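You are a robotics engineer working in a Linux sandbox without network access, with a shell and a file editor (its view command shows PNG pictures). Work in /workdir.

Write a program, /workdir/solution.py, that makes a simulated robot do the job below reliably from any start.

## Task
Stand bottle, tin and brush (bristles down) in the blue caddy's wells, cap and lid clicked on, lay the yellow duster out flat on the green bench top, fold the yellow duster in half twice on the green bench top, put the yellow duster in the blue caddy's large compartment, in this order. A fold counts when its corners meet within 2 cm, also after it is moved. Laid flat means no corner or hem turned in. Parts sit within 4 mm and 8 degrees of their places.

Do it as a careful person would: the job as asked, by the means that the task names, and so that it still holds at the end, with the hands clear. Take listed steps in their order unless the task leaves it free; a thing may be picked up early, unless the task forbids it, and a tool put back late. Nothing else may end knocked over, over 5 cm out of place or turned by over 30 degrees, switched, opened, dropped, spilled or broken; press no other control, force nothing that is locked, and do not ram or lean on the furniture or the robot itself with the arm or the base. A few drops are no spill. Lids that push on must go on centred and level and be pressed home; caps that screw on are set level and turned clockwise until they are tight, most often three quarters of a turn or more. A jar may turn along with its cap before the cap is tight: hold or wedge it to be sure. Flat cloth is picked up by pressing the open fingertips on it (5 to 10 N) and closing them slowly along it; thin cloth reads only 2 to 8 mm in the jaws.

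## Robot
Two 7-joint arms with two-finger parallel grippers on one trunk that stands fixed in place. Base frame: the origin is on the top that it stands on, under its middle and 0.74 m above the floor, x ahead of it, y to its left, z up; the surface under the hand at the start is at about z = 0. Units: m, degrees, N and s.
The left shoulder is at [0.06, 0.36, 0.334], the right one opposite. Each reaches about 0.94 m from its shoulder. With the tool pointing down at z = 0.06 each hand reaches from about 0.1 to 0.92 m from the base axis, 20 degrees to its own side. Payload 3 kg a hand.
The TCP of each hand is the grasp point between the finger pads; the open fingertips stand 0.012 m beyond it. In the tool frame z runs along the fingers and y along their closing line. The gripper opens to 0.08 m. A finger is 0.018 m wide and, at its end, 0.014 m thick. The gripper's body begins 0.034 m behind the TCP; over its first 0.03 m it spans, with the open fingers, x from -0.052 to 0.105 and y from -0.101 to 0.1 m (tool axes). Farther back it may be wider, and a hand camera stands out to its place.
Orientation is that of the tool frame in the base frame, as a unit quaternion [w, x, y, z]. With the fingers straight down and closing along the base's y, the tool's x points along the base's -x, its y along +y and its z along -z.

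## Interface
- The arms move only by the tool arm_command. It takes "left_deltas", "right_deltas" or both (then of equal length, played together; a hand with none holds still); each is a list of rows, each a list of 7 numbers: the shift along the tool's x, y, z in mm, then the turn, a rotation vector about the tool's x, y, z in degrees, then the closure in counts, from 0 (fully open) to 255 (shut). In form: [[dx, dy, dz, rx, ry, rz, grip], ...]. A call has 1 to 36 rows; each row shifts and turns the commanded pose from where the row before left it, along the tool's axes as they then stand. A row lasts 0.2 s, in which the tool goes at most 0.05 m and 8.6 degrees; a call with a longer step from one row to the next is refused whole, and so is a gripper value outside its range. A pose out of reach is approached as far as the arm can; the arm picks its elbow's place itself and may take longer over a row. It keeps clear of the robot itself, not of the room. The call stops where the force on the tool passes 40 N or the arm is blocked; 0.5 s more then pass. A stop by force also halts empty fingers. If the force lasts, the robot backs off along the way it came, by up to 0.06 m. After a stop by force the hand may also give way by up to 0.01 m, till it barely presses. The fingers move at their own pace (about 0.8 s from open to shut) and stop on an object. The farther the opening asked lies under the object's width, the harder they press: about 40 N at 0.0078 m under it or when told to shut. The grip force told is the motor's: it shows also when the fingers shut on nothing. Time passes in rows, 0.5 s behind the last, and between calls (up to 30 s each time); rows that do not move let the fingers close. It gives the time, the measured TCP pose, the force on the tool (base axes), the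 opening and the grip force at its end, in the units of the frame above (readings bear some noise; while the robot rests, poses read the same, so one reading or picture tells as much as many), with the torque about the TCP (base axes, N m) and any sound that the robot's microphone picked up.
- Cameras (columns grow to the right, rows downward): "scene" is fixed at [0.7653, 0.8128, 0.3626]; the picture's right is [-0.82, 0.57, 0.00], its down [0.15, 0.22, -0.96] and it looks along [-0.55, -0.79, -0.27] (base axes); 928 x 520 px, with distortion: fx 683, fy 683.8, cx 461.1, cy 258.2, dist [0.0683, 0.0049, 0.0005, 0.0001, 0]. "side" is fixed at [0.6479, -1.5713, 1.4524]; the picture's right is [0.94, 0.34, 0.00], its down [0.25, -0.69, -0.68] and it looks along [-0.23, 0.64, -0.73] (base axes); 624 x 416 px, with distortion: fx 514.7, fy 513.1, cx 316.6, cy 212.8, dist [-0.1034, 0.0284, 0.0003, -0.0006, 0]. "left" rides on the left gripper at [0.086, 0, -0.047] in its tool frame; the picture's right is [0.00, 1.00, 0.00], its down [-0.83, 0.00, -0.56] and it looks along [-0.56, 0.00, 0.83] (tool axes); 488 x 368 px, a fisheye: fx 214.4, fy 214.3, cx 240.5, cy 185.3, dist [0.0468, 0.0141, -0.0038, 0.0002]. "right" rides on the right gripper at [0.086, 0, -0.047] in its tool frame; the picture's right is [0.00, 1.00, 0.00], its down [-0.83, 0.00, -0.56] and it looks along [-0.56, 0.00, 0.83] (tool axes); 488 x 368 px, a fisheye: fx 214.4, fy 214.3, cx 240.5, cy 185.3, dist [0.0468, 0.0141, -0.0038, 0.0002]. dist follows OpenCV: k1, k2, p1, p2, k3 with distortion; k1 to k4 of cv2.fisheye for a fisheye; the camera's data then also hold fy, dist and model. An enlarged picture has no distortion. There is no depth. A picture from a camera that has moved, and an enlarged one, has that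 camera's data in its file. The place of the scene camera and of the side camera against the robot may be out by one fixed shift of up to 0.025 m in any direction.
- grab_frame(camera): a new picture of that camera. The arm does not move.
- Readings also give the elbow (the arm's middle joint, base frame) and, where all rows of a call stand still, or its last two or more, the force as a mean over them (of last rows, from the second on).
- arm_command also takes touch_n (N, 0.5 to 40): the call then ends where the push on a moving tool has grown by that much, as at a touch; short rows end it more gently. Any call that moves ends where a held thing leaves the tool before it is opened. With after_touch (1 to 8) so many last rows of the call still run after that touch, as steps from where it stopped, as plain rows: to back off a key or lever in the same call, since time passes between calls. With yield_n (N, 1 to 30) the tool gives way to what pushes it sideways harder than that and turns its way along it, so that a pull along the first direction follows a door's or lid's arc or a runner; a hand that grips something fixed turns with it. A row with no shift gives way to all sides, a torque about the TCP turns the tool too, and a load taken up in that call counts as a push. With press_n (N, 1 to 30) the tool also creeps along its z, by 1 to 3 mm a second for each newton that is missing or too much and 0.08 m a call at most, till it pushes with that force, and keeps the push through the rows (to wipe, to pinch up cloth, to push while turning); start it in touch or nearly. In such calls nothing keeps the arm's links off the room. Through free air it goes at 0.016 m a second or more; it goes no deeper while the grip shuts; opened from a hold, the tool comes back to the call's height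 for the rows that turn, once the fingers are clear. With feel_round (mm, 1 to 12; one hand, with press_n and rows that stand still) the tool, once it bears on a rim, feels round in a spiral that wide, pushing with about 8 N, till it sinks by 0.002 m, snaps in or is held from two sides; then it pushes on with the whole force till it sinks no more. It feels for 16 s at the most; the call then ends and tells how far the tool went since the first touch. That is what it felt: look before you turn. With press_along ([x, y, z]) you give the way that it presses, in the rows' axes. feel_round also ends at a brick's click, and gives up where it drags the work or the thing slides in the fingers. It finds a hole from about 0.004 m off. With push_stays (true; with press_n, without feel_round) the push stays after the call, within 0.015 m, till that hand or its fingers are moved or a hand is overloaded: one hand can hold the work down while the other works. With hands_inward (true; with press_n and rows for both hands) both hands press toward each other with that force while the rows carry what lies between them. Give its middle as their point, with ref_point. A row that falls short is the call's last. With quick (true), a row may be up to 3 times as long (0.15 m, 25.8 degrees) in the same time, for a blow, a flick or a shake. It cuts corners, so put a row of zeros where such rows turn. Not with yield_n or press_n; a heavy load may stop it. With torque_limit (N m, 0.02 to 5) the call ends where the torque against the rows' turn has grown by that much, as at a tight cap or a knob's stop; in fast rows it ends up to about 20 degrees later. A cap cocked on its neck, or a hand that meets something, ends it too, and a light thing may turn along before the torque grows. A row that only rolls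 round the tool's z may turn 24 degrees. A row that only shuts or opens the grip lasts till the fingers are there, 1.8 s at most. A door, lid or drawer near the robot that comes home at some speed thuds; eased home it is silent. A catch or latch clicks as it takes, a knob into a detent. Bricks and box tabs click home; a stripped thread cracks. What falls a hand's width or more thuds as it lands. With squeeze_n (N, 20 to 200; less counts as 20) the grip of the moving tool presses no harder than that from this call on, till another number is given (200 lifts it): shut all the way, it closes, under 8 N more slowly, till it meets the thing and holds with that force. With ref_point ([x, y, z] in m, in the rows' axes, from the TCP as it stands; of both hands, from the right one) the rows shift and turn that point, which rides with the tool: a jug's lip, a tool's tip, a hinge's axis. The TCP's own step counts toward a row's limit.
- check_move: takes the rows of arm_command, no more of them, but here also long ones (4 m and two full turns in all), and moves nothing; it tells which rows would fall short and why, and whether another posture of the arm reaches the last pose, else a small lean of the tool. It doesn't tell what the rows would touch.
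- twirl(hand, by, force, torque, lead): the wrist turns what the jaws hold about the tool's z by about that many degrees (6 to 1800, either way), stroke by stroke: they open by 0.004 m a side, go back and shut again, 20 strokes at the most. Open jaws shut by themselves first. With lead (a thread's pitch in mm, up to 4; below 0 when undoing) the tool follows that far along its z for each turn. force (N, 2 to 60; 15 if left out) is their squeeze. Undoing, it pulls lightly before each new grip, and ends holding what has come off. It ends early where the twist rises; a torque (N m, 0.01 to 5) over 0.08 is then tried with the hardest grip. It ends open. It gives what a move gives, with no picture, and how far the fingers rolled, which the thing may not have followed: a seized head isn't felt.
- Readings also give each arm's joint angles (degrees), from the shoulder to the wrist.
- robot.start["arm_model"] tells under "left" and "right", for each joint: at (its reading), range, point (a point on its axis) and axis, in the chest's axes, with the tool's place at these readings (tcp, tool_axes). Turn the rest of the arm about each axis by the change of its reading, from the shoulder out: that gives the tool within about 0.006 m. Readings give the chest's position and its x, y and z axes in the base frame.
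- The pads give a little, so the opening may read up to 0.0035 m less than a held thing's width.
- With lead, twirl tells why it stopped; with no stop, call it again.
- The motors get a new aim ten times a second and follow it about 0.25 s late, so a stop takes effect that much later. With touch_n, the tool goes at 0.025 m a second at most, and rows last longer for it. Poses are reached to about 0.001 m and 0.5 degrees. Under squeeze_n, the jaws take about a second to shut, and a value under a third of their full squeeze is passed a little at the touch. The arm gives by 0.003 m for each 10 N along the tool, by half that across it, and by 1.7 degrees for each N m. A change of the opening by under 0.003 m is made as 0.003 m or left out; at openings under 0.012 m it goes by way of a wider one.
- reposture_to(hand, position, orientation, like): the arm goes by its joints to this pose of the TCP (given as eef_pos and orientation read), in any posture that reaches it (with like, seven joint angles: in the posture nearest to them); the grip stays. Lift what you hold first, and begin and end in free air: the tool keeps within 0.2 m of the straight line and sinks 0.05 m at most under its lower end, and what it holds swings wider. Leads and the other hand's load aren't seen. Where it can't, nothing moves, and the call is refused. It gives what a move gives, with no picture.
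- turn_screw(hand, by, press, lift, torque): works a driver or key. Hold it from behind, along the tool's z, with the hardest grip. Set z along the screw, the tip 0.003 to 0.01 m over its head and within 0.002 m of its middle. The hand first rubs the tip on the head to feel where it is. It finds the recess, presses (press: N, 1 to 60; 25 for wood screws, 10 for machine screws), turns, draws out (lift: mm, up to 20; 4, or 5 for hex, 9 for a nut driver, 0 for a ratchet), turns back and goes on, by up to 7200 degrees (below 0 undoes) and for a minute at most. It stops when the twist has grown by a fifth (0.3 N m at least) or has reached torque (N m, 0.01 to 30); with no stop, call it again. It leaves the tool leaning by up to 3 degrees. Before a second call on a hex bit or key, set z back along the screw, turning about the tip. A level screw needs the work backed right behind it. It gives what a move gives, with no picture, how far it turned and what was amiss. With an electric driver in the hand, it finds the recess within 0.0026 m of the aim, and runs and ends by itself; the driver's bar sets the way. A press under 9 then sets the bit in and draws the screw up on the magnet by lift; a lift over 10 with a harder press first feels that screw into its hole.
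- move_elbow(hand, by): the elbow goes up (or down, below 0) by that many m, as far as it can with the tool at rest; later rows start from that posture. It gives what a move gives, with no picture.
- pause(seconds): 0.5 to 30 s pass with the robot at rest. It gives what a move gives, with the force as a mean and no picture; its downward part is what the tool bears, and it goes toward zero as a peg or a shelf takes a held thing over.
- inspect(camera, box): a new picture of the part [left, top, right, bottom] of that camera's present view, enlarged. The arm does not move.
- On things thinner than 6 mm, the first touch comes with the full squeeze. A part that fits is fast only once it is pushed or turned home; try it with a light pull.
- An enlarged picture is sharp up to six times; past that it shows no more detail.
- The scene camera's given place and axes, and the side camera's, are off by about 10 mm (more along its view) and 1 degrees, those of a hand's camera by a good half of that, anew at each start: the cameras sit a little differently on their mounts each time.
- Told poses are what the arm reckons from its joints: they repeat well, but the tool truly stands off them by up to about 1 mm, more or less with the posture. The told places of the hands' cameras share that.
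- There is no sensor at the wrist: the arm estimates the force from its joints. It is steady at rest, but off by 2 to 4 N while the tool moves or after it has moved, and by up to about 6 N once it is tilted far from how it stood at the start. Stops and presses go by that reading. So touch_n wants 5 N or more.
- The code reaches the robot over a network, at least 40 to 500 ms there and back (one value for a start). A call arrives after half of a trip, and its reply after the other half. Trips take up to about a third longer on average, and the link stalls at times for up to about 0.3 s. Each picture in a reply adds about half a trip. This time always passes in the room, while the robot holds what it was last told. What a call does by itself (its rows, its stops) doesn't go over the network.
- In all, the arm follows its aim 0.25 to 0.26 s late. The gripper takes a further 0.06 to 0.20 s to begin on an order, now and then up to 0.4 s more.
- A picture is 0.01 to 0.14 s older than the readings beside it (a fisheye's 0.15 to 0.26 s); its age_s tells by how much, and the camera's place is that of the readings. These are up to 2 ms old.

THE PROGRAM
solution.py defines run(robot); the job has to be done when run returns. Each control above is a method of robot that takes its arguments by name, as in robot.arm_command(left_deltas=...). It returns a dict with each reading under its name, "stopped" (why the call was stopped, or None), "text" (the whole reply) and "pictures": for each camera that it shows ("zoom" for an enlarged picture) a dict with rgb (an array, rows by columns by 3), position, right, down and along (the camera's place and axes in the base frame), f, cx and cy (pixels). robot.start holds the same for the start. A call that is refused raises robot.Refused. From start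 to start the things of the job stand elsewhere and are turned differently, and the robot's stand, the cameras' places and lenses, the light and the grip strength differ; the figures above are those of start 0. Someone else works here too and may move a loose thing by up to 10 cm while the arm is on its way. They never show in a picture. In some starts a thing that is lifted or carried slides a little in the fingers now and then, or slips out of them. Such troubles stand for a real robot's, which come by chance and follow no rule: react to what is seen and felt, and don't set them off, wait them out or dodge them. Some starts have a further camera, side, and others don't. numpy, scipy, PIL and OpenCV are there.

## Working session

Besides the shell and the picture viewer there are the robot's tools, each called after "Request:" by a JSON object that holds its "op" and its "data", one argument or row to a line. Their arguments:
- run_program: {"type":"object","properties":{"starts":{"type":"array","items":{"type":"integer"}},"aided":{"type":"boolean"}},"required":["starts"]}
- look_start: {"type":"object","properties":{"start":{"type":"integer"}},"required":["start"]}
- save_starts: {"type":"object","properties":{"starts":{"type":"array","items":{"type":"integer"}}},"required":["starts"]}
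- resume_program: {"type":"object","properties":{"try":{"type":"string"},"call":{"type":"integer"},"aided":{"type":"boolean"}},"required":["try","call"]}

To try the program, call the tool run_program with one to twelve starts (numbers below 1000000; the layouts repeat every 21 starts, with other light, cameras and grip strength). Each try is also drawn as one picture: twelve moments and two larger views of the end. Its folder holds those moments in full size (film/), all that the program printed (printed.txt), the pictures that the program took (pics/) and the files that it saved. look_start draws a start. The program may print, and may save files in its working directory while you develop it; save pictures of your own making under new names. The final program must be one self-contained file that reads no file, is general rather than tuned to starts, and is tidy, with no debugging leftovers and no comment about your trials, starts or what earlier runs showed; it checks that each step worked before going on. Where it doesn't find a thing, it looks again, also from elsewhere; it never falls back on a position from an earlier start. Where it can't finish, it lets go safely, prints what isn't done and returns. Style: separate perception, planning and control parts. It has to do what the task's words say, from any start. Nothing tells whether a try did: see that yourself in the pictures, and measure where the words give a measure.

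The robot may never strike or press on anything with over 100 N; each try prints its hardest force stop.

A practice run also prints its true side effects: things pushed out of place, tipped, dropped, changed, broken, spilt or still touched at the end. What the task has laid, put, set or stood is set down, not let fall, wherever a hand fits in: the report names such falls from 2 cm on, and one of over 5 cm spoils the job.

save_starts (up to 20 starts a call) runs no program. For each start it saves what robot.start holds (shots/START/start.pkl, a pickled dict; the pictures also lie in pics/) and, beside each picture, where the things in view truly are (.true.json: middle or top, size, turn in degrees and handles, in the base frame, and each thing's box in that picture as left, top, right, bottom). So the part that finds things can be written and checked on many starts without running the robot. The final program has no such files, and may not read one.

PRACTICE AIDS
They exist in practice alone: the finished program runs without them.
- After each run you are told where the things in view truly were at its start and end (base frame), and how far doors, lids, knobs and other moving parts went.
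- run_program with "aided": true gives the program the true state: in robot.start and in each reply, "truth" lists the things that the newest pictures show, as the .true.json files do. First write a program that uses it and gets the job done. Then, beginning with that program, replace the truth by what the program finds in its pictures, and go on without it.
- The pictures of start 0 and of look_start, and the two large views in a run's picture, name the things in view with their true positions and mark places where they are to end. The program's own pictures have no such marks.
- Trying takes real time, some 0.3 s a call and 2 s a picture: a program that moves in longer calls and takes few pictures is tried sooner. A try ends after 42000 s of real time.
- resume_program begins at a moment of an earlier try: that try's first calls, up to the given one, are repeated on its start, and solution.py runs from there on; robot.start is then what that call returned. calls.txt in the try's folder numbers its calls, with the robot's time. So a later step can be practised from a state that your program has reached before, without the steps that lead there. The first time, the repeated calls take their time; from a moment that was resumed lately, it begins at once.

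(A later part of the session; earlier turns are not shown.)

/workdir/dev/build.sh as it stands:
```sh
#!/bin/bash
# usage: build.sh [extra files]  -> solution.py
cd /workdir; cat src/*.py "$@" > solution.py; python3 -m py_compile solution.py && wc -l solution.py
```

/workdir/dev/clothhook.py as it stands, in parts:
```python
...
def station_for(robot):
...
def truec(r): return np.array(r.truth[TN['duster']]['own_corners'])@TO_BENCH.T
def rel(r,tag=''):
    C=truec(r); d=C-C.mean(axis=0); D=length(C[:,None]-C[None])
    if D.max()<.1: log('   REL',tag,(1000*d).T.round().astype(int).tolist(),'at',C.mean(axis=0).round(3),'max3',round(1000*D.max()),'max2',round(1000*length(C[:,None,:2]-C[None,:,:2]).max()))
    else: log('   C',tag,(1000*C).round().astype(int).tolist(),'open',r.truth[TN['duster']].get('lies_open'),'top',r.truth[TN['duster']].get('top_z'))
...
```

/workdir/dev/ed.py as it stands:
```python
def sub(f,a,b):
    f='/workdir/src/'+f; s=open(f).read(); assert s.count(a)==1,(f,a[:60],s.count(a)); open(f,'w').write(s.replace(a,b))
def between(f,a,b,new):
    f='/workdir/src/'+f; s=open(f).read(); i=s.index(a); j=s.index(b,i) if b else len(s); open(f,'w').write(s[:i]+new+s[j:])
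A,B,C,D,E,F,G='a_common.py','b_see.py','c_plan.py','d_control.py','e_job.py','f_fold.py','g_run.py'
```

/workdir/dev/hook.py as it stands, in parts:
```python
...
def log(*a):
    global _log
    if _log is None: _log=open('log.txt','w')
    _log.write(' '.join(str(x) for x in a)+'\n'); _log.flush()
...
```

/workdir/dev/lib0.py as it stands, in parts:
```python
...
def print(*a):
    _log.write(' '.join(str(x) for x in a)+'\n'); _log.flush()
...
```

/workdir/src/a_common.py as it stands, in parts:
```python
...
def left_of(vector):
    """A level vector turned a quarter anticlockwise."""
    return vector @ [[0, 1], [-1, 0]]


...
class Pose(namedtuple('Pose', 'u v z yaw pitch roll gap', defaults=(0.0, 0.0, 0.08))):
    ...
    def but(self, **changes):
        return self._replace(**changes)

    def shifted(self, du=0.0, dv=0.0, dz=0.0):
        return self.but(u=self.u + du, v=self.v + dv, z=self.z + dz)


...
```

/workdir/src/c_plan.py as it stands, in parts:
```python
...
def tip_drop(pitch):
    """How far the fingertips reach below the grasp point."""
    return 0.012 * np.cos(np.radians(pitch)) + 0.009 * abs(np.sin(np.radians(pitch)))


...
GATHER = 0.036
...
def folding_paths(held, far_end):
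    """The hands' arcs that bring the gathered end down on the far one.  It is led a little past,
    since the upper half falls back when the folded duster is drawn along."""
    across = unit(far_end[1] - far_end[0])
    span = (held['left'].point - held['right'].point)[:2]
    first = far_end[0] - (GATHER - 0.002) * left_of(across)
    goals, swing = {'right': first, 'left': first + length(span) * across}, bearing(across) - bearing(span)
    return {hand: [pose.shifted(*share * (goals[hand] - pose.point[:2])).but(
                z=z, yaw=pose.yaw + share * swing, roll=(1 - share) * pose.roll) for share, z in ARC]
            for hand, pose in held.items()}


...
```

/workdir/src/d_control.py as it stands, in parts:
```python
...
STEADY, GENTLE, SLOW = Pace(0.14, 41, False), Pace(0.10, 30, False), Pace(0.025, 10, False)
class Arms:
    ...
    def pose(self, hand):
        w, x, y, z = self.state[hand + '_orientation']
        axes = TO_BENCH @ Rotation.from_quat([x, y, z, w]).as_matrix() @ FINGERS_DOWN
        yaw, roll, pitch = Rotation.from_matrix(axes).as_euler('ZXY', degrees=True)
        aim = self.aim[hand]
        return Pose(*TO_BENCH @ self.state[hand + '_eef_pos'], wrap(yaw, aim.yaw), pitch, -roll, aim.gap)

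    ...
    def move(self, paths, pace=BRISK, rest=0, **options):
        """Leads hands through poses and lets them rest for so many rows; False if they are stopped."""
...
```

View /workdir/my/m.png

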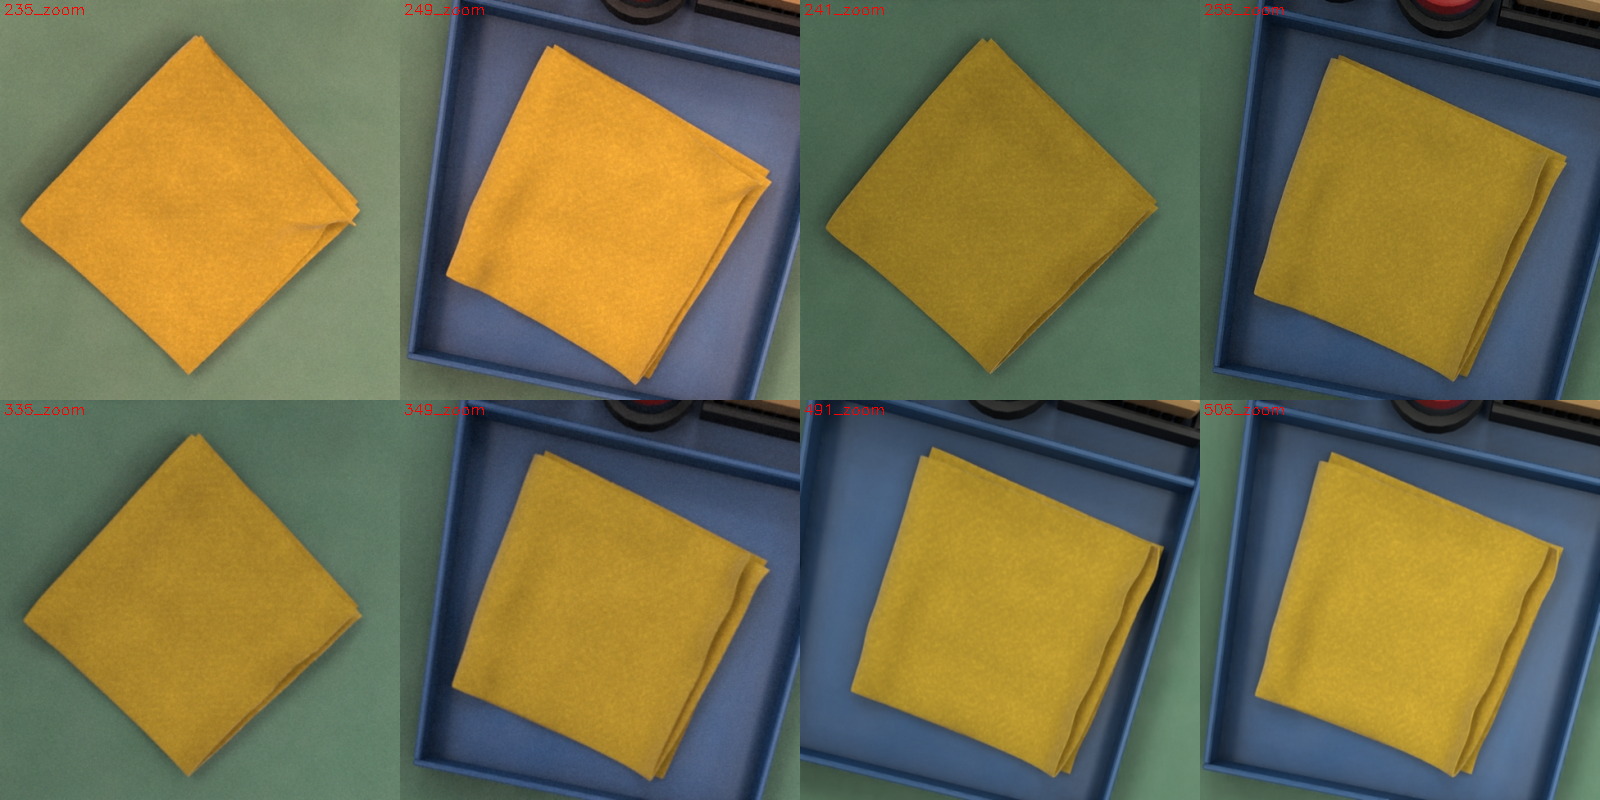

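```bash
cd /workdir; for k in 57 52 58; do echo $k; grep -B3 -A4 "^>> stow" runs/100_start$k/log.txt | cut -c1-190; grep -c . runs/100_start$k/calls.txt; tail -1 runs/100_start$k/calls.txt; done
```

```text
57
  #197 t288.4 w1406 r [0.1853 0.2146 0.0598] [92.6  4.8  0.3] F [-0. -1.  0.] gap 0.0 gf 33 q [ 48  17  10 145  -6  23  16]
      T duster [[0.169, 0.207, 0.016], [0.17, 0.198, 0.004], [0.173, 0.194, 0.003], [0.177, 0.197, 0.001]] open 0.26 0.016
<< fold_again  True
>> stow (.)
  #198 t290.3 w1411 l [0.1839 0.3598 0.1607] [-88.1  -4.7   0.1] F [ 1.  0. -1.] gap 0.0 gf 32 q [-68  31  96 152 -43  41 -69]
  #198 t290.3 w1411 r [0.1873 0.1848 0.1602] [92.6  4.7  0.3] F [-0. -0.  1.] gap 0.0 gf 33 q [ 46  -3  14 151   2  37  11]
  #199 t293.7 w1420 swing l [0.1005 0.5402 0.2206] [-35.2  -0.2   0. ] F [-1.  2.  0.] gap 0.0 gf 32 q [  2 -16   5 154   2  42 -75]
  #200 t295.4 w1424 r [0.2775 0.3142 0.3268] [132.1  20.    0. ] F [-0. -1.  0.] gap 0.08 gf 0 q [ 42   6  10 109 -13  81 -32]
216
216 315.6 s grab_frame
52
  #202 t340.8 w1478 r [0.1831 0.2118 0.0594] [93.3  4.4  0. ] F [ 1. -1. -1.] gap 0.0 gf 22 q [ 48  17  11 145  -6  22  16]
      T duster [[0.175, 0.197, 0.016], [0.169, 0.193, 0.011], [0.17, 0.19, 0.003], [0.172, 0.192, 0.001]] open 0.26 0.018
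<< fold_again  True
>> stow (.)
  #203 t342.8 w1484 l [0.1795 0.3575 0.1612] [-87.   -4.9  -0.3] F [-0.  0. -1.] gap 0.0 gf 22 q [-70  32  98 154 -43  40 -67]
  #203 t342.8 w1484 r [0.1853 0.1814 0.1605] [93.3  4.2  0. ] F [-0. -0. -0.] gap 0.0 gf 22 q [ 46  -4  15 152   3  36  10]
  #204 t346.4 w1492 swing l [0.1003 0.5397 0.2199] [-35.   -0.   -0.2] F [ 0.  1. -0.] gap 0.0 gf 22 q [  2 -16   5 155   2  41 -74]
  #205 t348.4 w1498 r [0.2756 0.3144 0.3261] [132.4  19.9   0.1] F [-0. -1.  0.] gap 0.0799 gf 0 q [ 41   6  11 110 -13  81 -31]
221
221 374.7 s grab_frame
58
  #295 t370.2 w1717 r [0.1772 0.21   0.0587] [91.5  4.6  0. ] F [0. 1. 0.] gap 0.0 gf 20 q [ 49  17  10 145  -6  22  18]
      T duster [[0.169, 0.197, 0.015], [0.162, 0.196, 0.007], [0.167, 0.192, 0.004], [0.17, 0.194, 0.002]] open 0.26 0.017
<< fold_again  True
>> stow (.)
  #296 t371.9 w1722 l [0.1766 0.3565 0.1598] [-89.1  -4.8  -0.1] F [ 1. -0.  2.] gap 0.0 gf 18 q [-70  32  98 154 -43  41 -69]
  #296 t371.9 w1722 r [0.1776 0.1802 0.16  ] [91.5  4.5 -0. ] F [-1.  1.  1.] gap 0.0 gf 21 q [ 48  -4  14 151   3  37  12]
  #297 t375.3 w1730 swing l [0.0999 0.5399 0.22  ] [-34.9   0.1  -0.1] F [ 1. -0.  2.] gap 0.0 gf 19 q [  2 -16   6 155   2  41 -74]
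  #298 t377.1 w1735 r [0.2727 0.312  0.3276] [132.7  20.3   0.2] F [-0.  2.  1.] gap 0.08 gf 0 q [ 42   6  10 110 -13  81 -31]
314
314 397.2 s grab_frame
```

```bash
cd /workdir; cat > dev/x74.py <<'E'
def run(robot):
    "resume after fold 2: press the loose corners"
    try:
        r,st=station_for(robot); a=st.arms; a.aim['right']=a.aim['right'].but(yaw=92)
        def seen(tag): a.move({'right':a.pose('right')}); rel(r,tag)
        seen('before')
        exec(open('/workdir/my/var.py').read(),globals(),locals())
    except Exception: log(traceback.format_exc()); print('crash')
E
cat > my/var.py <<'E'
p=a.pose('right').but(gap=0.0); C=truec(r)
on=p.but(u=C[0,0]+0.004,v=C[0,1]+0.003,z=tip_drop(p.pitch)); behind=on.shifted(.025,.02)
a.move({'right':[behind.but(z=.06),behind.shifted(dz=.011),on.shifted(dz=.010),*[on.shifted(dz=.0025)]*8,on.but(z=.06)]},GENTLE); seen('short')
a.move({'right':[behind.but(z=.06),behind.shifted(dz=.011),on.shifted(dz=.010),*[on.shifted(dz=-.002)]*30,on.but(z=.06)]},GENTLE); seen('long hard')
r.pause(seconds=8); seen('later')
E
bash dev/build.sh dev/hook.py dev/clothhook.py dev/x74.py
```

```text
1986 solution.py
```

Request:
{"op": "resume_program", "data": {
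  "try": "100_start57",
  "call": 197,
  "aided": true
}}

```text
start 57: the program ran to its end; ended at 313 s after 8 calls; force stops 0; side effects: none; picture: runs/102_start57/film.png
truly, at the start (base frame, m): spray bottle middle [0.037, 0.163, 0.051], turned 131.0 degrees; polish tin middle [0.124, 0.192, 0.025], turned 131.0 degrees; grille brush middle [0.234, 0.289, 0.025], turned 131.0 degrees; teal cap middle [0.092, 0.116, 0.02], turned 131.0 degrees; red lid middle [0.184, 0.245, 0.014], turned 131.0 degrees; yellow duster middle [0.354, -0.015, 0.019], its own corners [[0.332, -0.123, 0.001], [0.287, -0.022, 0.001], [0.302, -0.011, 0.013], [0.46, -0.025, 0.001]], 25% lying open; green bench top top [0.247, -0.177, 0.0], turned 135.0 degrees; blue caddy's large compartment top [0.636, -0.24, 0.004], turned 135.0 degrees; blue caddy middle [0.608, -0.269, 0.013], turned 135.0 degrees
truly, at the end (base frame, m): spray bottle middle [0.59, -0.395, 0.047], turned 130.0 degrees; polish tin middle [0.547, -0.351, 0.021], turned 16.0 degrees; grille brush middle [0.495, -0.3, 0.021], turned -45.0 degrees; teal cap middle [0.59, -0.395, 0.084], turned 131.0 degrees; red lid middle [0.547, -0.351, 0.037], turned 7.0 degrees; yellow duster middle [0.335, 0.019, 0.004], its own corners [[0.237, 0.024, 0.018], [0.235, 0.02, 0.003], [0.236, 0.015, 0.003], [0.24, 0.015, 0.001]], 27% lying open; green bench top top [0.247, -0.177, 0.0], turned 135.0 degrees; blue caddy's large compartment top [0.638, -0.241, 0.004], turned 135.0 degrees; care kit board middle [0.147, 0.212, 0.004], turned 131.0 degrees; panel kit board middle [0.405, -0.238, -0.186], turned 135.0 degrees; red scrap tray middle [0.25, -0.083, -0.348], turned 135.0 degrees
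```

Request:
{"op": "resume_program", "data": {
  "try": "100_start52",
  "call": 202,
  "aided": true
}}

```text
start 52: the program ran to its end; ended at 368 s after 8 calls; force stops 1, the hardest at 40 N; side effects: none; picture: runs/103_start52/film.png
truly, at the start (base frame, m): spray bottle middle [0.02, 0.147, 0.051], turned 135.0 degrees; polish tin middle [0.105, 0.183, 0.025], turned 135.0 degrees; grille brush middle [0.208, 0.286, 0.025], turned 135.0 degrees; teal cap middle [0.078, 0.104, 0.02], turned 135.0 degrees; red lid middle [0.161, 0.239, 0.014], turned 135.0 degrees; yellow duster middle [0.354, -0.015, 0.019], its own corners [[0.332, -0.123, 0.001], [0.287, -0.022, 0.001], [0.302, -0.011, 0.013], [0.46, -0.025, 0.001]], 25% lying open; green bench top top [0.248, -0.177, 0.0], turned 135.0 degrees; blue caddy's large compartment top [0.636, -0.24, 0.004], turned 135.0 degrees; blue caddy middle [0.608, -0.269, 0.013], turned 135.0 degrees
truly, at the end (base frame, m): spray bottle middle [0.589, -0.394, 0.047], turned 137.0 degrees; polish tin middle [0.545, -0.35, 0.021], turned 6.0 degrees; grille brush middle [0.492, -0.299, 0.021], turned -44.0 degrees; teal cap middle [0.589, -0.394, 0.084], turned 140.0 degrees; red lid middle [0.545, -0.35, 0.037], turned 10.0 degrees; yellow duster middle [0.356, 0.017, 0.004], its own corners [[0.263, 0.016, 0.016], [0.256, 0.017, 0.01], [0.254, 0.014, 0.003], [0.257, 0.014, 0.001]], 26% lying open; green bench top top [0.248, -0.177, 0.0], turned 135.0 degrees; blue caddy's large compartment top [0.637, -0.24, 0.004], turned 135.0 degrees; care kit board middle [0.126, 0.204, 0.004], turned 135.0 degrees; blue caddy middle [0.609, -0.269, 0.013], turned 135.0 degrees
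```

```bash
cd /workdir; for d in runs/102* runs/103*; do echo $d; grep -E "REL|Error|STOP|#" $d/log.txt | cut -c1-160; done
```

```text
runs/102_start57
  #1 t289.2 w1435 r [0.1854 0.2145 0.0599] [92.6  4.7  0.3] F [-0. -1.  0.] gap 0.0 gf 33 q [ 48  17  10 145  -6  23  16]
   REL before [[-3, -3, 1, 5], [8, -1, -5, -2], [10, -2, -3, -5]] at [0.172 0.199 0.006] max3 20 max2 13
  #2 t293.2 w1469 r [0.1729 0.2102 0.0602] [92.5  4.8  0.1] F [ 1. -1. -0.] gap 0.0 gf 32 q [ 49  17  11 145  -6  23  18]
  #3 t294.0 w1472 r [0.1729 0.2102 0.0598] [92.5  5.   0.2] F [ 1. -1. -0.] gap 0.0 gf 33 q [ 49  17  11 145  -6  23  18]
   REL short [[-4, -3, 2, 5], [7, -1, -5, -2], [10, -2, -3, -5]] at [0.172 0.197 0.006] max3 20 max2 14
  #4 t301.8 w1578 r [0.1727 0.2118 0.0166] [92.6  4.4  0.3] F [ 2.  0. 11.] gap 0.0 gf 33 q [ 53  25   7 143  -8  17  19]
  #5 t303.0 w1591 r [0.1738 0.2102 0.0602] [92.6  4.6  0.4] F [ 1. -1. -1.] gap 0.0 gf 33 q [ 51  17   9 145  -5  23  17]
  #6 t303.8 w1594 r [0.1737 0.2103 0.06  ] [92.6  4.7  0.4] F [ 1. -1. -1.] gap 0.0 gf 32 q [ 51  17   9 145  -5  23  17]
   REL long hard [[-4, -2, 2, 5], [4, 0, -3, 0], [12, -3, -3, -5]] at [0.155 0.181 0.006] max3 19 max2 9
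  #8 t313.1 w1618 r [0.1737 0.2102 0.06  ] [92.6  4.7  0.4] F [ 1. -1. -1.] gap 0.0 gf 33 q [ 51  17   9 145  -5  23  17]
   REL later [[-4, -2, 2, 5], [4, 0, -3, 0], [12, -3, -3, -5]] at [0.155 0.181 0.006] max3 19 max2 9
runs/103_start52
  #1 t341.9 w1540 r [0.183  0.2117 0.0593] [93.3  4.4  0. ] F [ 1. -1. -1.] gap 0.0 gf 22 q [ 48  17  11 145  -6  22  16]
   REL before [[3, -2, -2, 1], [4, 0, -3, -1], [8, 3, -5, -7]] at [0.171 0.193 0.008] max3 16 max2 9
  #2 t346.1 w1557 r [0.179  0.1996 0.06  ] [93.2  4.4 -0.1] F [1. 0. 0.] gap 0.0 gf 22 q [ 48  16  11 147  -6  21  17]
  #3 t347.1 w1559 r [0.1788 0.1997 0.0599] [93.3  4.4  0. ] F [1. 1. 1.] gap 0.0 gf 22 q [ 48  16  11 147  -6  22  17]
   REL short [[3, -2, -2, 1], [4, 0, -3, -1], [8, 3, -4, -6]] at [0.171 0.193 0.007] max3 15 max2 9
  #4 t355.1 w1600 r [0.1783 0.2022 0.0169] [93.2  3.9  0.1] F [ 1. -1. 13.] gap 0.0 gf 21 q [ 52  24   6 145  -8  15  18]
  #5 t356.6 w1607 r [0.1789 0.2008 0.0598] [93.3  4.4  0. ] F [ 0. -0. -1.] gap 0.0 gf 22 q [ 50  16  10 147  -5  21  16]
  #6 t357.6 w1609 r [0.1787 0.2012 0.06  ] [93.3  4.4  0. ] F [ 0. -0. -1.] gap 0.0 gf 22 q [ 50  16  10 147  -5  22  16]
   REL long hard [[3, -2, -2, 1], [4, 0, -3, -1], [8, 2, -5, -7]] at [0.171 0.193 0.008] max3 16 max2 9
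  #8 t367.5 w1624 r [0.1788 0.2011 0.06  ] [93.3  4.4  0. ] F [ 0. -0. -1.] gap 0.0 gf 22 q [ 50  16  10 147  -5  22  16]
   REL later [[3, -2, -2, 1], [4, 0, -3, -1], [8, 2, -5, -7]] at [0.171 0.193 0.008] max3 16 max2 9
```

```bash
cd /workdir; cat > dev/t2.py <<'E'
import glob,re,sys,numpy as np
np.set_printoptions(precision=1,suppress=True,linewidth=200)
A,B=[],[]
for r in sys.argv[1:]:
  for f in sorted(glob.glob(f'runs/{r}_*/log.txt')):
    R=[(np.array(eval(m[0])),float(m[1])) for m in re.findall(r'REL +(\[\[.*?\]\]) at \[([0-9.]+)',open(f).read())]
    a=[x for x,u in R if u<.4]; b=[x for x,u in R if u>.4]
    if a and b:
        o=np.argsort(-a[-1][2]-np.array([1,0,0,-1]))
        A.append(a[-1]); B.append(b[-1])
A,B=np.array(A),np.array(B); print(len(A))
for n,X in(('bench',A),('caddy',B)): print(n); print(X.mean(0)); print(X.std(0))
def worst(X,du,dv,n=3):
    Y=X.astype(float).copy(); Y[:,0,:2]+=du; Y[:,1,:2]+=dv
    return np.linalg.norm(Y[:,:n,:,None]-Y[:,:n,None,:],axis=1).max(axis=(1,2))
for du in(0,-1,-2,-3,-4):
    print(du,[(dv,round(np.maximum(worst(A,du,dv),worst(B,du,dv)).mean(),1),round(worst(A,du,dv).max()),round(worst(B,du,dv).max())) for dv in(0,-2,-3,-4,-5,-6)])
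E
python3 dev/t2.py 100
```

```text
11
bench
[[ 0.6 -3.5 -0.5  3.5]
 [ 4.4  0.3 -3.5 -1.2]
 [ 5.5  2.6 -3.1 -4.7]]
[[1.9 1.2 1.2 1.3]
 [1.9 1.  0.9 0.4]
 [2.7 3.  1.9 1.8]]
caddy
[[ 5.8 -3.2 -3.   0.3]
 [ 2.   2.6 -2.3 -2.5]
 [ 5.4  3.3 -3.5 -5.5]]
[[2.  1.7 1.  1.4]
 [1.6 1.  0.7 1.2]
 [3.3 3.  1.8 1.9]]
0 [(0, np.float64(15.1), 20, 21), (-2, np.float64(14.7), 19, 20), (-3, np.float64(14.7), 18, 20), (-4, np.float64(14.7), 18, 20), (-5, np.float64(14.8), 18, 20), (-6, np.float64(14.9), 17, 20)]
-1 [(0, np.float64(15.1), 20, 21), (-2, np.float64(14.8), 19, 20), (-3, np.float64(14.8), 19, 20), (-4, np.float64(14.8), 18, 20), (-5, np.float64(14.9), 18, 20), (-6, np.float64(15.0), 18, 19)]
-2 [(0, np.float64(15.3), 21, 21), (-2, np.float64(15.0), 20, 20), (-3, np.float64(14.9), 19, 20), (-4, np.float64(15.0), 19, 20), (-5, np.float64(15.1), 19, 19), (-6, np.float64(15.3), 18, 19)]
-3 [(0, np.float64(15.6), 21, 21), (-2, np.float64(15.3), 20, 20), (-3, np.float64(15.3), 20, 20), (-4, np.float64(15.3), 20, 20), (-5, np.float64(15.4), 19, 19), (-6, np.float64(15.6), 19, 19)]
-4 [(0, np.float64(16.2), 22, 21), (-2, np.float64(15.8), 21, 20), (-3, np.float64(15.8), 20, 20), (-4, np.float64(15.8), 20, 20), (-5, np.float64(15.9), 20, 19), (-6, np.float64(16.1), 20, 19)]
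```

```bash
cd /workdir; cd dev; python3 - <<'E'
from ed import *
sub(C,"first = far_end[0] - (GATHER - 0.002) * left_of(across)","first = far_end[0] - (GATHER - 0.0015) * left_of(across) - 0.004 * across")
E
cd ..; grep -n "GATHER - " src/c_plan.py; awk '/>> fold_again/{p=1} p' runs/100_start60/log.txt | grep -vE "inspect|swing" | cut -c1-170 | head -75
```

```text
442:    first = far_end[0] - (GATHER - 0.0015) * left_of(across) - 0.004 * across
452:    behind, on_end = (pose.shifted(*way * along).but(gap=0.0, z=tip_drop(pose.pitch)) for way in (-0.015, GATHER - 0.012))
>> fold_again (.)
  #196 t261.4 w1188 l [0.1643 0.3484 0.1601] [-0.2 -0.1 25.1] F [-1.  1. -0.] gap 0.0339 gf 0 q [ 25  -6   5 154  36  45 -44]
  #196 t261.4 w1188 r [0.4748 0.3485 0.16  ] [-179.9   -0.4  -24.9] F [-2. -1.  0.] gap 0.0343 gf 0 q [  32   32   -3   96   -5   76 -104]
  #198 t265.3 w1196 r [0.292  0.2924 0.3264] [130.3  20.2   0. ] F [-1. -1. -1.] gap 0.0801 gf 0 q [ 49   3   1 114 -12  80 -32]
  #199 grab_frame
   C  [[466, 196, 2], [460, 191, 2], [165, 202, 4], [170, 209, 2]] open 0.49 top 0.023
   QUAD [[0.166, 0.202], [0.464, 0.197], [0.471, 0.337], [0.17, 0.334]] sides [298. 140. 301. 132.] dent 11 skew 8
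   = strip_end [] [[0.4651 0.2108] [0.4718 0.3244]]
>> take (., {right:(0.4501, 0.2108, 0.0187, 89.7944, 5, -2.7000, 0.0420), left:(0.4568, 0.3244, 0.0187, -90.2056, -5, 2.7000, 0.0420)}, 9)
  #203 t272.8 w1216 l [0.4562 0.3245 0.0603] [-90.1  -4.8   2.7] F [-1.  0.  0.] gap 0.042 gf 0 q [  4  56  45  93 -42  53 -71]
  #203 t272.8 w1216 r [0.4497 0.2107 0.0594] [89.7  5.2 -2.8] F [-2. -2.  2.] gap 0.042 gf 0 q [ 33  18  -7 142   8  26 -26]
  #204 grab_frame
   = duster_is_gone [] False
  #205 t274.3 w1222 l [0.4568 0.3247 0.0191] [-90.   -4.9   2.8] F [-2. -0.  0.] gap 0.042 gf 0 q [  5  62  44  91 -45  51 -70]
  #205 t274.3 w1222 r [0.4506 0.2109 0.0191] [89.6  5.3 -2.8] F [-0.  1.  1.] gap 0.042 gf 0 q [ 32  25  -6 140  10  21 -27]
      T duster [[0.466, 0.196, 0.002], [0.46, 0.192, 0.002], [0.165, 0.202, 0.004], [0.17, 0.209, 0.002]] open 0.49 0.023
  #206 t276.9 w1241 l [0.4458 0.323  0.0141] [-90.3  -5.    2.7] F [2. 1. 9.] gap 0.0143 gf 0 q [  4  61  44  94 -46  49 -69]
  #206 t276.9 w1241 r [0.4385 0.2121 0.0151] [89.9  4.8 -2.6] F [2. 1. 9.] gap 0.0136 gf 0 q [ 33  26  -5 141  10  19 -26]
      T duster [[0.444, 0.204, 0.027], [0.446, 0.197, 0.029], [0.169, 0.203, 0.006], [0.173, 0.209, 0.003]] open 0.47 0.029
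  #207 t278.3 w1251 l [0.4413 0.3232 0.0144] [-90.2  -5.1   2.5] F [-0. -0.  7.] gap 0.0038 gf 4 q [  4  60  44  95 -46  48 -69]
  #207 t278.3 w1251 r [0.4335 0.2117 0.0152] [89.9  4.7 -2.8] F [-1. -1. 10.] gap 0.0049 gf 7 q [ 33  25  -4 142  10  19 -26]
      T duster [[0.435, 0.206, 0.029], [0.434, 0.197, 0.032], [0.169, 0.203, 0.006], [0.173, 0.209, 0.003]] open 0.46 0.032
  #208 t279.6 w1261 l [0.4398 0.3233 0.0144] [-90.4  -5.2   2.6] F [ 1. -1.  5.] gap 0.0032 gf 43 q [  3  60  44  95 -46  49 -69]
      T duster [[0.436, 0.206, 0.029], [0.435, 0.197, 0.032], [0.169, 0.203, 0.006], [0.173, 0.209, 0.003]] open 0.46 0.032
<< take  True
   = strip_end [] [[0.1659 0.2198] [0.1687 0.3322]]
>> lift_end (., {left:(0.4398, 0.3233, 0.0144, -90.3671, -5.2384, 2.6476, 0.0000), right:(0.4335, 0.2117, 0.0151, 89.8519, 4.6749, -2.7986, 0.0035)}, {left:((0.4351, 0.32
  #209 t280.8 w1272 l [0.4171 0.3241 0.0502] [-90.4  -5.2   2.6] F [-1. -0. -1.] gap 0.0028 gf 43 q [ -1  54  47 103 -44  48 -68]
  #209 t280.8 w1272 r [0.4122 0.2109 0.0498] [90.2  4.9 -2.6] F [-1.  2. -1.] gap 0.0035 gf 2 q [ 36  19  -5 144   8  23 -22]
     STOP stopped in row 3 (right hand): the held thing left the tool; the commanded pose is now the measured 
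      T duster [[0.413, 0.205, 0.064], [0.409, 0.196, 0.067], [0.169, 0.203, 0.006], [0.173, 0.208, 0.004]] open 0.42 0.067
  #210 t282.1 w1284 l [0.4494 0.3229 0.0242] [-90.4  -5.1   2.7] F [-3.  1.  0.] gap 0.0028 gf 43 q [  4  60  44  93 -45  50 -70]
  #210 t282.1 w1284 r [0.4438 0.2118 0.0251] [89.7  4.5 -3. ] F [-1. -3.  0.] gap 0.0035 gf 2 q [ 32  24  -5 141  10  20 -27]
      T duster [[0.445, 0.206, 0.039], [0.441, 0.197, 0.042], [0.175, 0.203, 0.006], [0.178, 0.208, 0.004]] open 0.47 0.042
  #211 t288.0 w1321 l [0.474  0.3236 0.0609] [-90.4  -5.1   2.6] F [-2. -1. -2.] gap 0.0 gf 30 q [  2  64  52  87 -50  59 -69]
  #211 t288.0 w1321 r [0.4674 0.2117 0.0593] [89.7  4.7 -2.8] F [ 1.  1. -1.] gap 0.0 gf 32 q [ 30  19  -6 141   6  25 -27]
      T duster [[0.48, 0.199, 0.002], [0.478, 0.192, 0.003], [0.18, 0.199, 0.006], [0.184, 0.204, 0.004]] open 0.51 0.021
<< lift_end  False
  #212 t289.1 w1323 l [0.474  0.3536 0.1592] [-90.4  -5.1   2.6] F [-2.  1. -1.] gap 0.0 gf 31 q [ -4  56  59  88 -45  67 -73]
  #212 t289.1 w1323 r [0.467  0.1809 0.16  ] [89.8  4.5 -2.7] F [-0.  1.  0.] gap 0.0 gf 32 q [ 30   0  -8 147   1  38 -24]
  #214 t293.8 w1335 r [0.2739 0.3152 0.3263] [132.8  20.   -0.1] F [ 0. -0.  0.] gap 0.0801 gf 0 q [ 44   7   8 109 -13  81 -32]
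  #215 grab_frame
   C  [[480, 199, 2], [478, 192, 3], [180, 199, 6], [184, 204, 4]] open 0.51 top 0.021
   QUAD [[0.181, 0.199], [0.477, 0.194], [0.482, 0.339], [0.186, 0.337]] sides [297. 145. 296. 138.] dent 5 skew 8
   = strip_end [] [[0.4799 0.2113] [0.484  0.3261]]
>> take (., {right:(0.4649, 0.2113, 0.0180, 89.7402, 0, -2.7000, 0.0420), left:(0.4690, 0.3262, 0.0180, -90.2598, 0, 2.7000, 0.0420)}, 9)
  #219 t301.1 w1355 l [0.4682 0.3259 0.0601] [-90.4  -0.1   2.7] F [-2.  0. -1.] gap 0.0423 gf 0 q [  9  55  41  90 -42  54 -70]
  #219 t301.1 w1355 r [0.4645 0.2119 0.0602] [89.8 -0.1 -2.9] F [-1. -0. -0.] gap 0.042 gf 0 q [ 22  18   2 144   6  19 -28]
  #220 grab_frame
   = duster_is_gone [] False
  #221 t302.6 w1361 l [0.4687 0.3253 0.0173] [-90.4  -0.2   2.8] F [-3.  1.  0.] gap 0.0423 gf 0 q [ 12  60  38  88 -44  51 -70]
  #221 t302.6 w1361 r [0.4651 0.2115 0.0185] [89.8 -0.2 -2.4] F [-1. -1.  1.] gap 0.042 gf 0 q [ 21  25   2 143   6  13 -28]
  #222 t305.4 w1382 l [0.4579 0.3261 0.0138] [-90.5  -0.    2.4] F [1. 0. 8.] gap 0.0143 gf 0 q [ 11  58  38  91 -44  49 -69]
  #222 t305.4 w1382 r [0.4534 0.2124 0.0151] [89.7 -0.2 -2.4] F [ 3. -2.  9.] gap 0.0143 gf 0 q [ 23  26   2 143   7  12 -26]
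      T duster [[0.457, 0.202, 0.001], [0.459, 0.2, 0.032], [0.185, 0.199, 0.007], [0.188, 0.204, 0.004]] open 0.47 0.032
  #223 t307.1 w1398 l [0.4542 0.326  0.0142] [-90.4  -0.    2.6] F [-1. -0.  2.] gap 0.0073 gf 27 q [ 10  58  38  92 -44  49 -69]
  #223 t307.1 w1398 r [0.4487 0.2128 0.0157] [89.6  0.  -2.6] F [-1. -1.  2.] gap 0.0046 gf 5 q [ 23  25   2 143   7  13 -26]
     STOP stopped in row 1 (right hand): the held thing left the tool; the commanded pose is now the measured 
      T duster [[0.449, 0.202, 0.002], [0.455, 0.203, 0.033], [0.197, 0.184, 0.001], [0.189, 0.203, 0.002]] open 0.46 0.033
<< take  True
   = strip_end [] [[0.1809 0.2178] [0.1833 0.3298]]
>> lift_end (., {left:(0.4542, 0.3260, 0.0142, -90.4402, -0.0420, 2.6183, 0.0035), right:(0.4487, 0.2128, 0.0157, 89.5598, 0.0420, -2.6183, 0.0035)}, {left:((0.4494, 0.32
  #224 t308.8 w1412 l [0.4277 0.3267 0.0593] [-90.4  -0.    2.4] F [-2. -1. -1.] gap 0.0073 gf 27 q [  6  50  41 101 -42  48 -68]
  #224 t308.8 w1412 r [0.4232 0.2136 0.0592] [89.6 -0.2 -2.5] F [-3. -0. -1.] gap 0.0042 gf 4 q [ 26  17   2 147   6  17 -22]
      T duster [[0.423, 0.202, 0.046], [0.428, 0.203, 0.077], [0.197, 0.184, 0.001], [0.188, 0.204, 0.002]] open 0.41 0.077
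  #225 t310.0 w1424 l [0.464  0.3253 0.0248] [-90.4  -0.1   2.7] F [-3. -0.  0.] gap 0.0073 gf 27 q [ 11  58  38  90 -43  51 -70]
  #225 t310.0 w1424 r [0.4588 0.2121 0.0252] [89.6 -0.  -2.5] F [ 0. -1. -0.] gap 0.0042 gf 4 q [ 22  24   2 143   6  14 -26]
      T duster [[0.459, 0.202, 0.012], [0.464, 0.202, 0.043], [0.204, 0.181, 0.001], [0.195, 0.199, 0.003]] open 0.45 0.043
  #226 t316.0 w1461 l [0.4878 0.3263 0.0602] [-90.4   0.1   2.4] F [-1. -1. -1.] gap 0.0 gf 32 q [  9  60  45  84 -46  58 -70]
  #226 t316.0 w1461 r [0.4826 0.2121 0.0605] [89.6  0.  -2.4] F [-1.  1. -1.] gap 0.0 gf 30 q [ 19  19   2 143   4  19 -28]
      T bottle [0.7007 0.1322 0.047 ] yaw 129.0 tilt 0
      T cap [0.7007 0.1322 0.084 ] yaw 135.0 tilt 0
      T tin [0.6378 0.1344 0.021 ] yaw -4.0 tilt 0
      T lid [0.6378 0.1344 0.037 ] yaw 9.0 tilt 0
      T brush [0.5657 0.1358 0.021 ] yaw -47.0 tilt 0
```

```bash
cd /workdir; awk '/>> fold_again/{p=1} p' runs/100_start50/log.txt | grep -vE "inspect|swing" | cut -c1-170 | sed -n 12,36p; grep -c "held thing left" runs/100*/log.txt; for f in runs/100*/log.txt; do awk '/>> spread/{p=1} p' $f | grep -B3 "held thing left" | grep -E "^  #" | cut -c1-125 | sed "s|^|${f:14:2} |"; done | head -50
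```

```text
  #228 grab_frame
   = duster_is_gone [] False
  #229 t328.5 w1428 l [0.4567 0.3245 0.0186] [-89.4  -4.9   2.9] F [-0. -1.  1.] gap 0.0422 gf 0 q [ 15  55  31  92 -30  45 -77]
  #229 t328.5 w1428 r [0.4552 0.209  0.0186] [90.   5.  -2.7] F [ 0. -0.  0.] gap 0.0416 gf 0 q [ 23  25   1 141   1  20 -22]
      T duster [[0.47, 0.194, 0.003], [0.467, 0.19, 0.002], [0.172, 0.19, 0.008], [0.175, 0.193, 0.005]] open 0.5 0.012
  #230 t331.1 w1450 l [0.446  0.3243 0.0148] [-89.5  -4.7   2.5] F [ 4. -1.  7.] gap 0.0139 gf 0 q [ 14  54  31  95 -30  43 -76]
  #230 t331.1 w1450 r [0.4426 0.2094 0.0148] [90.   4.6 -2.7] F [3. 1. 9.] gap 0.0145 gf 0 q [ 24  25   2 142   1  18 -20]
      T duster [[0.443, 0.202, 0.015], [0.436, 0.196, 0.017], [0.177, 0.19, 0.008], [0.18, 0.192, 0.005]] open 0.46 0.027
  #231 t332.6 w1464 l [0.4407 0.3246 0.0147] [-89.4  -4.8   2.5] F [ 3. -1.  6.] gap 0.0092 gf 17 q [ 14  53  31  97 -30  42 -76]
  #231 t332.6 w1464 r [0.4386 0.2094 0.0151] [90.4  4.9 -2.7] F [ 3. -1. 10.] gap 0.005 gf 6 q [ 24  25   2 142   1  18 -20]
      T duster [[0.439, 0.209, 0.019], [0.44, 0.195, 0.019], [0.177, 0.19, 0.008], [0.18, 0.192, 0.005]] open 0.45 0.028
<< take  True
   = strip_end [] [[0.1713 0.2086] [0.1697 0.3253]]
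>> lift_end (., {left:(0.4407, 0.3246, 0.0147, -89.4154, -4.7878, 2.5101, 0.0035), right:(0.4386, 0.2094, 0.0151, 90.3655, 4.8578, -2.6529, 0.0035)}, {left:((0.4359, 0.32
  #232 t334.0 w1479 l [0.4137 0.3242 0.0568] [-89.6  -5.2   2.5] F [ 1. -1.  1.] gap 0.0089 gf 17 q [  9  45  34 106 -28  42 -76]
  #232 t334.0 w1479 r [0.4111 0.2085 0.0564] [90.3  5.  -2.3] F [ 1.  1. -1.] gap 0.003 gf 25 q [ 27  17   2 145   0  23 -16]
     STOP stopped in row 5 (right hand): the held thing left the tool; the commanded pose is now the measured 
      T duster [[0.412, 0.208, 0.06], [0.412, 0.194, 0.06], [0.177, 0.19, 0.008], [0.18, 0.192, 0.006]] open 0.4 0.069
  #233 t335.4 w1492 l [0.4503 0.325  0.025 ] [-89.5  -4.9   2.7] F [ 0. -2.  2.] gap 0.0089 gf 17 q [ 14  53  31  94 -30  45 -77]
  #233 t335.4 w1492 r [0.4489 0.2092 0.0246] [90.3  5.  -2.3] F [-0. -1.  0.] gap 0.003 gf 25 q [ 24  24   1 142   0  20 -20]
      T duster [[0.449, 0.209, 0.028], [0.449, 0.196, 0.028], [0.18, 0.19, 0.007], [0.183, 0.192, 0.005]] open 0.46 0.037
  #234 t341.4 w1527 l [0.4741 0.3242 0.0599] [-89.5  -4.9   2.6] F [ 1. -2.  1.] gap 0.0 gf 20 q [ 11  55  38  89 -34  52 -75]
  #234 t341.4 w1527 r [0.4723 0.2089 0.0606] [90.4  4.6 -2.7] F [ 1.  0. -2.] gap 0.0 gf 20 q [ 20  19   2 141   0  25 -23]
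      T duster [[0.477, 0.197, 0.007], [0.473, 0.192, 0.007], [0.181, 0.19, 0.007], [0.184, 0.191, 0.005]] open 0.5 0.01
<< lift_end  False
runs/100_start41/log.txt:1
runs/100_start50/log.txt:2
runs/100_start51/log.txt:0
runs/100_start52/log.txt:1
runs/100_start53/log.txt:0
runs/100_start54/log.txt:1
runs/100_start55/log.txt:2
runs/100_start56/log.txt:2
runs/100_start57/log.txt:0
runs/100_start58/log.txt:4
runs/100_start59/log.txt:1
runs/100_start60/log.txt:6
50   #232 t334.0 w1479 l [0.4137 0.3242 0.0568] [-89.6  -5.2   2.5] F [ 1. -1.  1.] gap 0.0089 gf 17 q [  9  45  34 106 -28  42 
50   #232 t334.0 w1479 r [0.4111 0.2085 0.0564] [90.3  5.  -2.3] F [ 1.  1. -1.] gap 0.003 gf 25 q [ 27  17   2 145   0  23 -16]
50   #246 t362.2 w1610 l [0.4458 0.3251 0.0147] [-89.2  -0.2   2.2] F [ 2. -1.  1.] gap 0.0073 gf 14 q [ 14  54  32  95 -38  45 
50   #246 t362.2 w1610 r [0.4462 0.2109 0.0153] [90.5 -0.4 -3. ] F [1. 1. 1.] gap 0.004 gf 2 q [ 22  25   3 144   7  12 -27]
58   #305 t381.9 w1752 r [0.3014 0.3021 0.0209] [89.2  0.2 -2.6] F [1. 1. 1.] gap 0.0379 gf 0 q [ 53  30  -6 131  18  20 -14]
58   #306 t384.8 w1777 r [0.2906 0.3032 0.0156] [89.3  0.  -2.6] F [0. 2. 2.] gap 0.0147 gf 1 q [ 53  31  -6 131  18  19 -13]
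60   #163 t198.1 w805 l [0.3264 0.3021 0.0149] [-121.    -5.     0.3] F [-2.  1.  1.] gap 0.014 gf 0 q [  6  41  34 123 -37  30 
60   #163 t198.1 w805 r [0.3309 0.1637 0.0143] [107.3  10.2   0.1] F [-1.  1. -1.] gap 0.0136 gf 0 q [ 48  21  -7 151  -4  18 -1
60   #209 t280.8 w1272 l [0.4171 0.3241 0.0502] [-90.4  -5.2   2.6] F [-1. -0. -1.] gap 0.0028 gf 43 q [ -1  54  47 103 -44  48 
60   #209 t280.8 w1272 r [0.4122 0.2109 0.0498] [90.2  4.9 -2.6] F [-1.  2. -1.] gap 0.0035 gf 2 q [ 36  19  -5 144   8  23 -22]
60   #223 t307.1 w1398 l [0.4542 0.326  0.0142] [-90.4  -0.    2.6] F [-1. -0.  2.] gap 0.0073 gf 27 q [ 10  58  38  92 -44  49 
60   #223 t307.1 w1398 r [0.4487 0.2128 0.0157] [89.6  0.  -2.6] F [-1. -1.  2.] gap 0.0046 gf 5 q [ 23  25   2 143   7  13 -26]
60   #239 t335.9 w1552 l [0.4387 0.3227 0.052 ] [-86.1  -4.9   2.5] F [-1. -0. -0.] gap 0.0059 gf 17 q [ 11  49  35  99 -30  45 
60   #239 t335.9 w1552 r [0.4412 0.2109 0.0537] [93.4  0.  -2.5] F [-1. -1.  0.] gap 0.0038 gf 43 q [ 24  18   2 146   6  17 -28
60   #268 t390.2 w1811 r [0.4328 0.2932 0.0157] [178.3  -0.    0.1] F [1. 0. 1.] gap 0.0497 gf 0 q [  28   32    2  130   -3   1
60   #269 t400.5 w1899 l [0.2308 0.3008 0.0156] [-1.8  4.8 -0.4] F [-2. -1.  1.] gap 0.0133 gf 1 q [ 46  25  -1 142   0  18  -2]
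60   #269 t400.5 w1899 r [0.4327 0.2954 0.0158] [178.3  -0.    0.6] F [-0. -1.  1.] gap 0.0147 gf 0 q [  28   32    2  130   -3 
```

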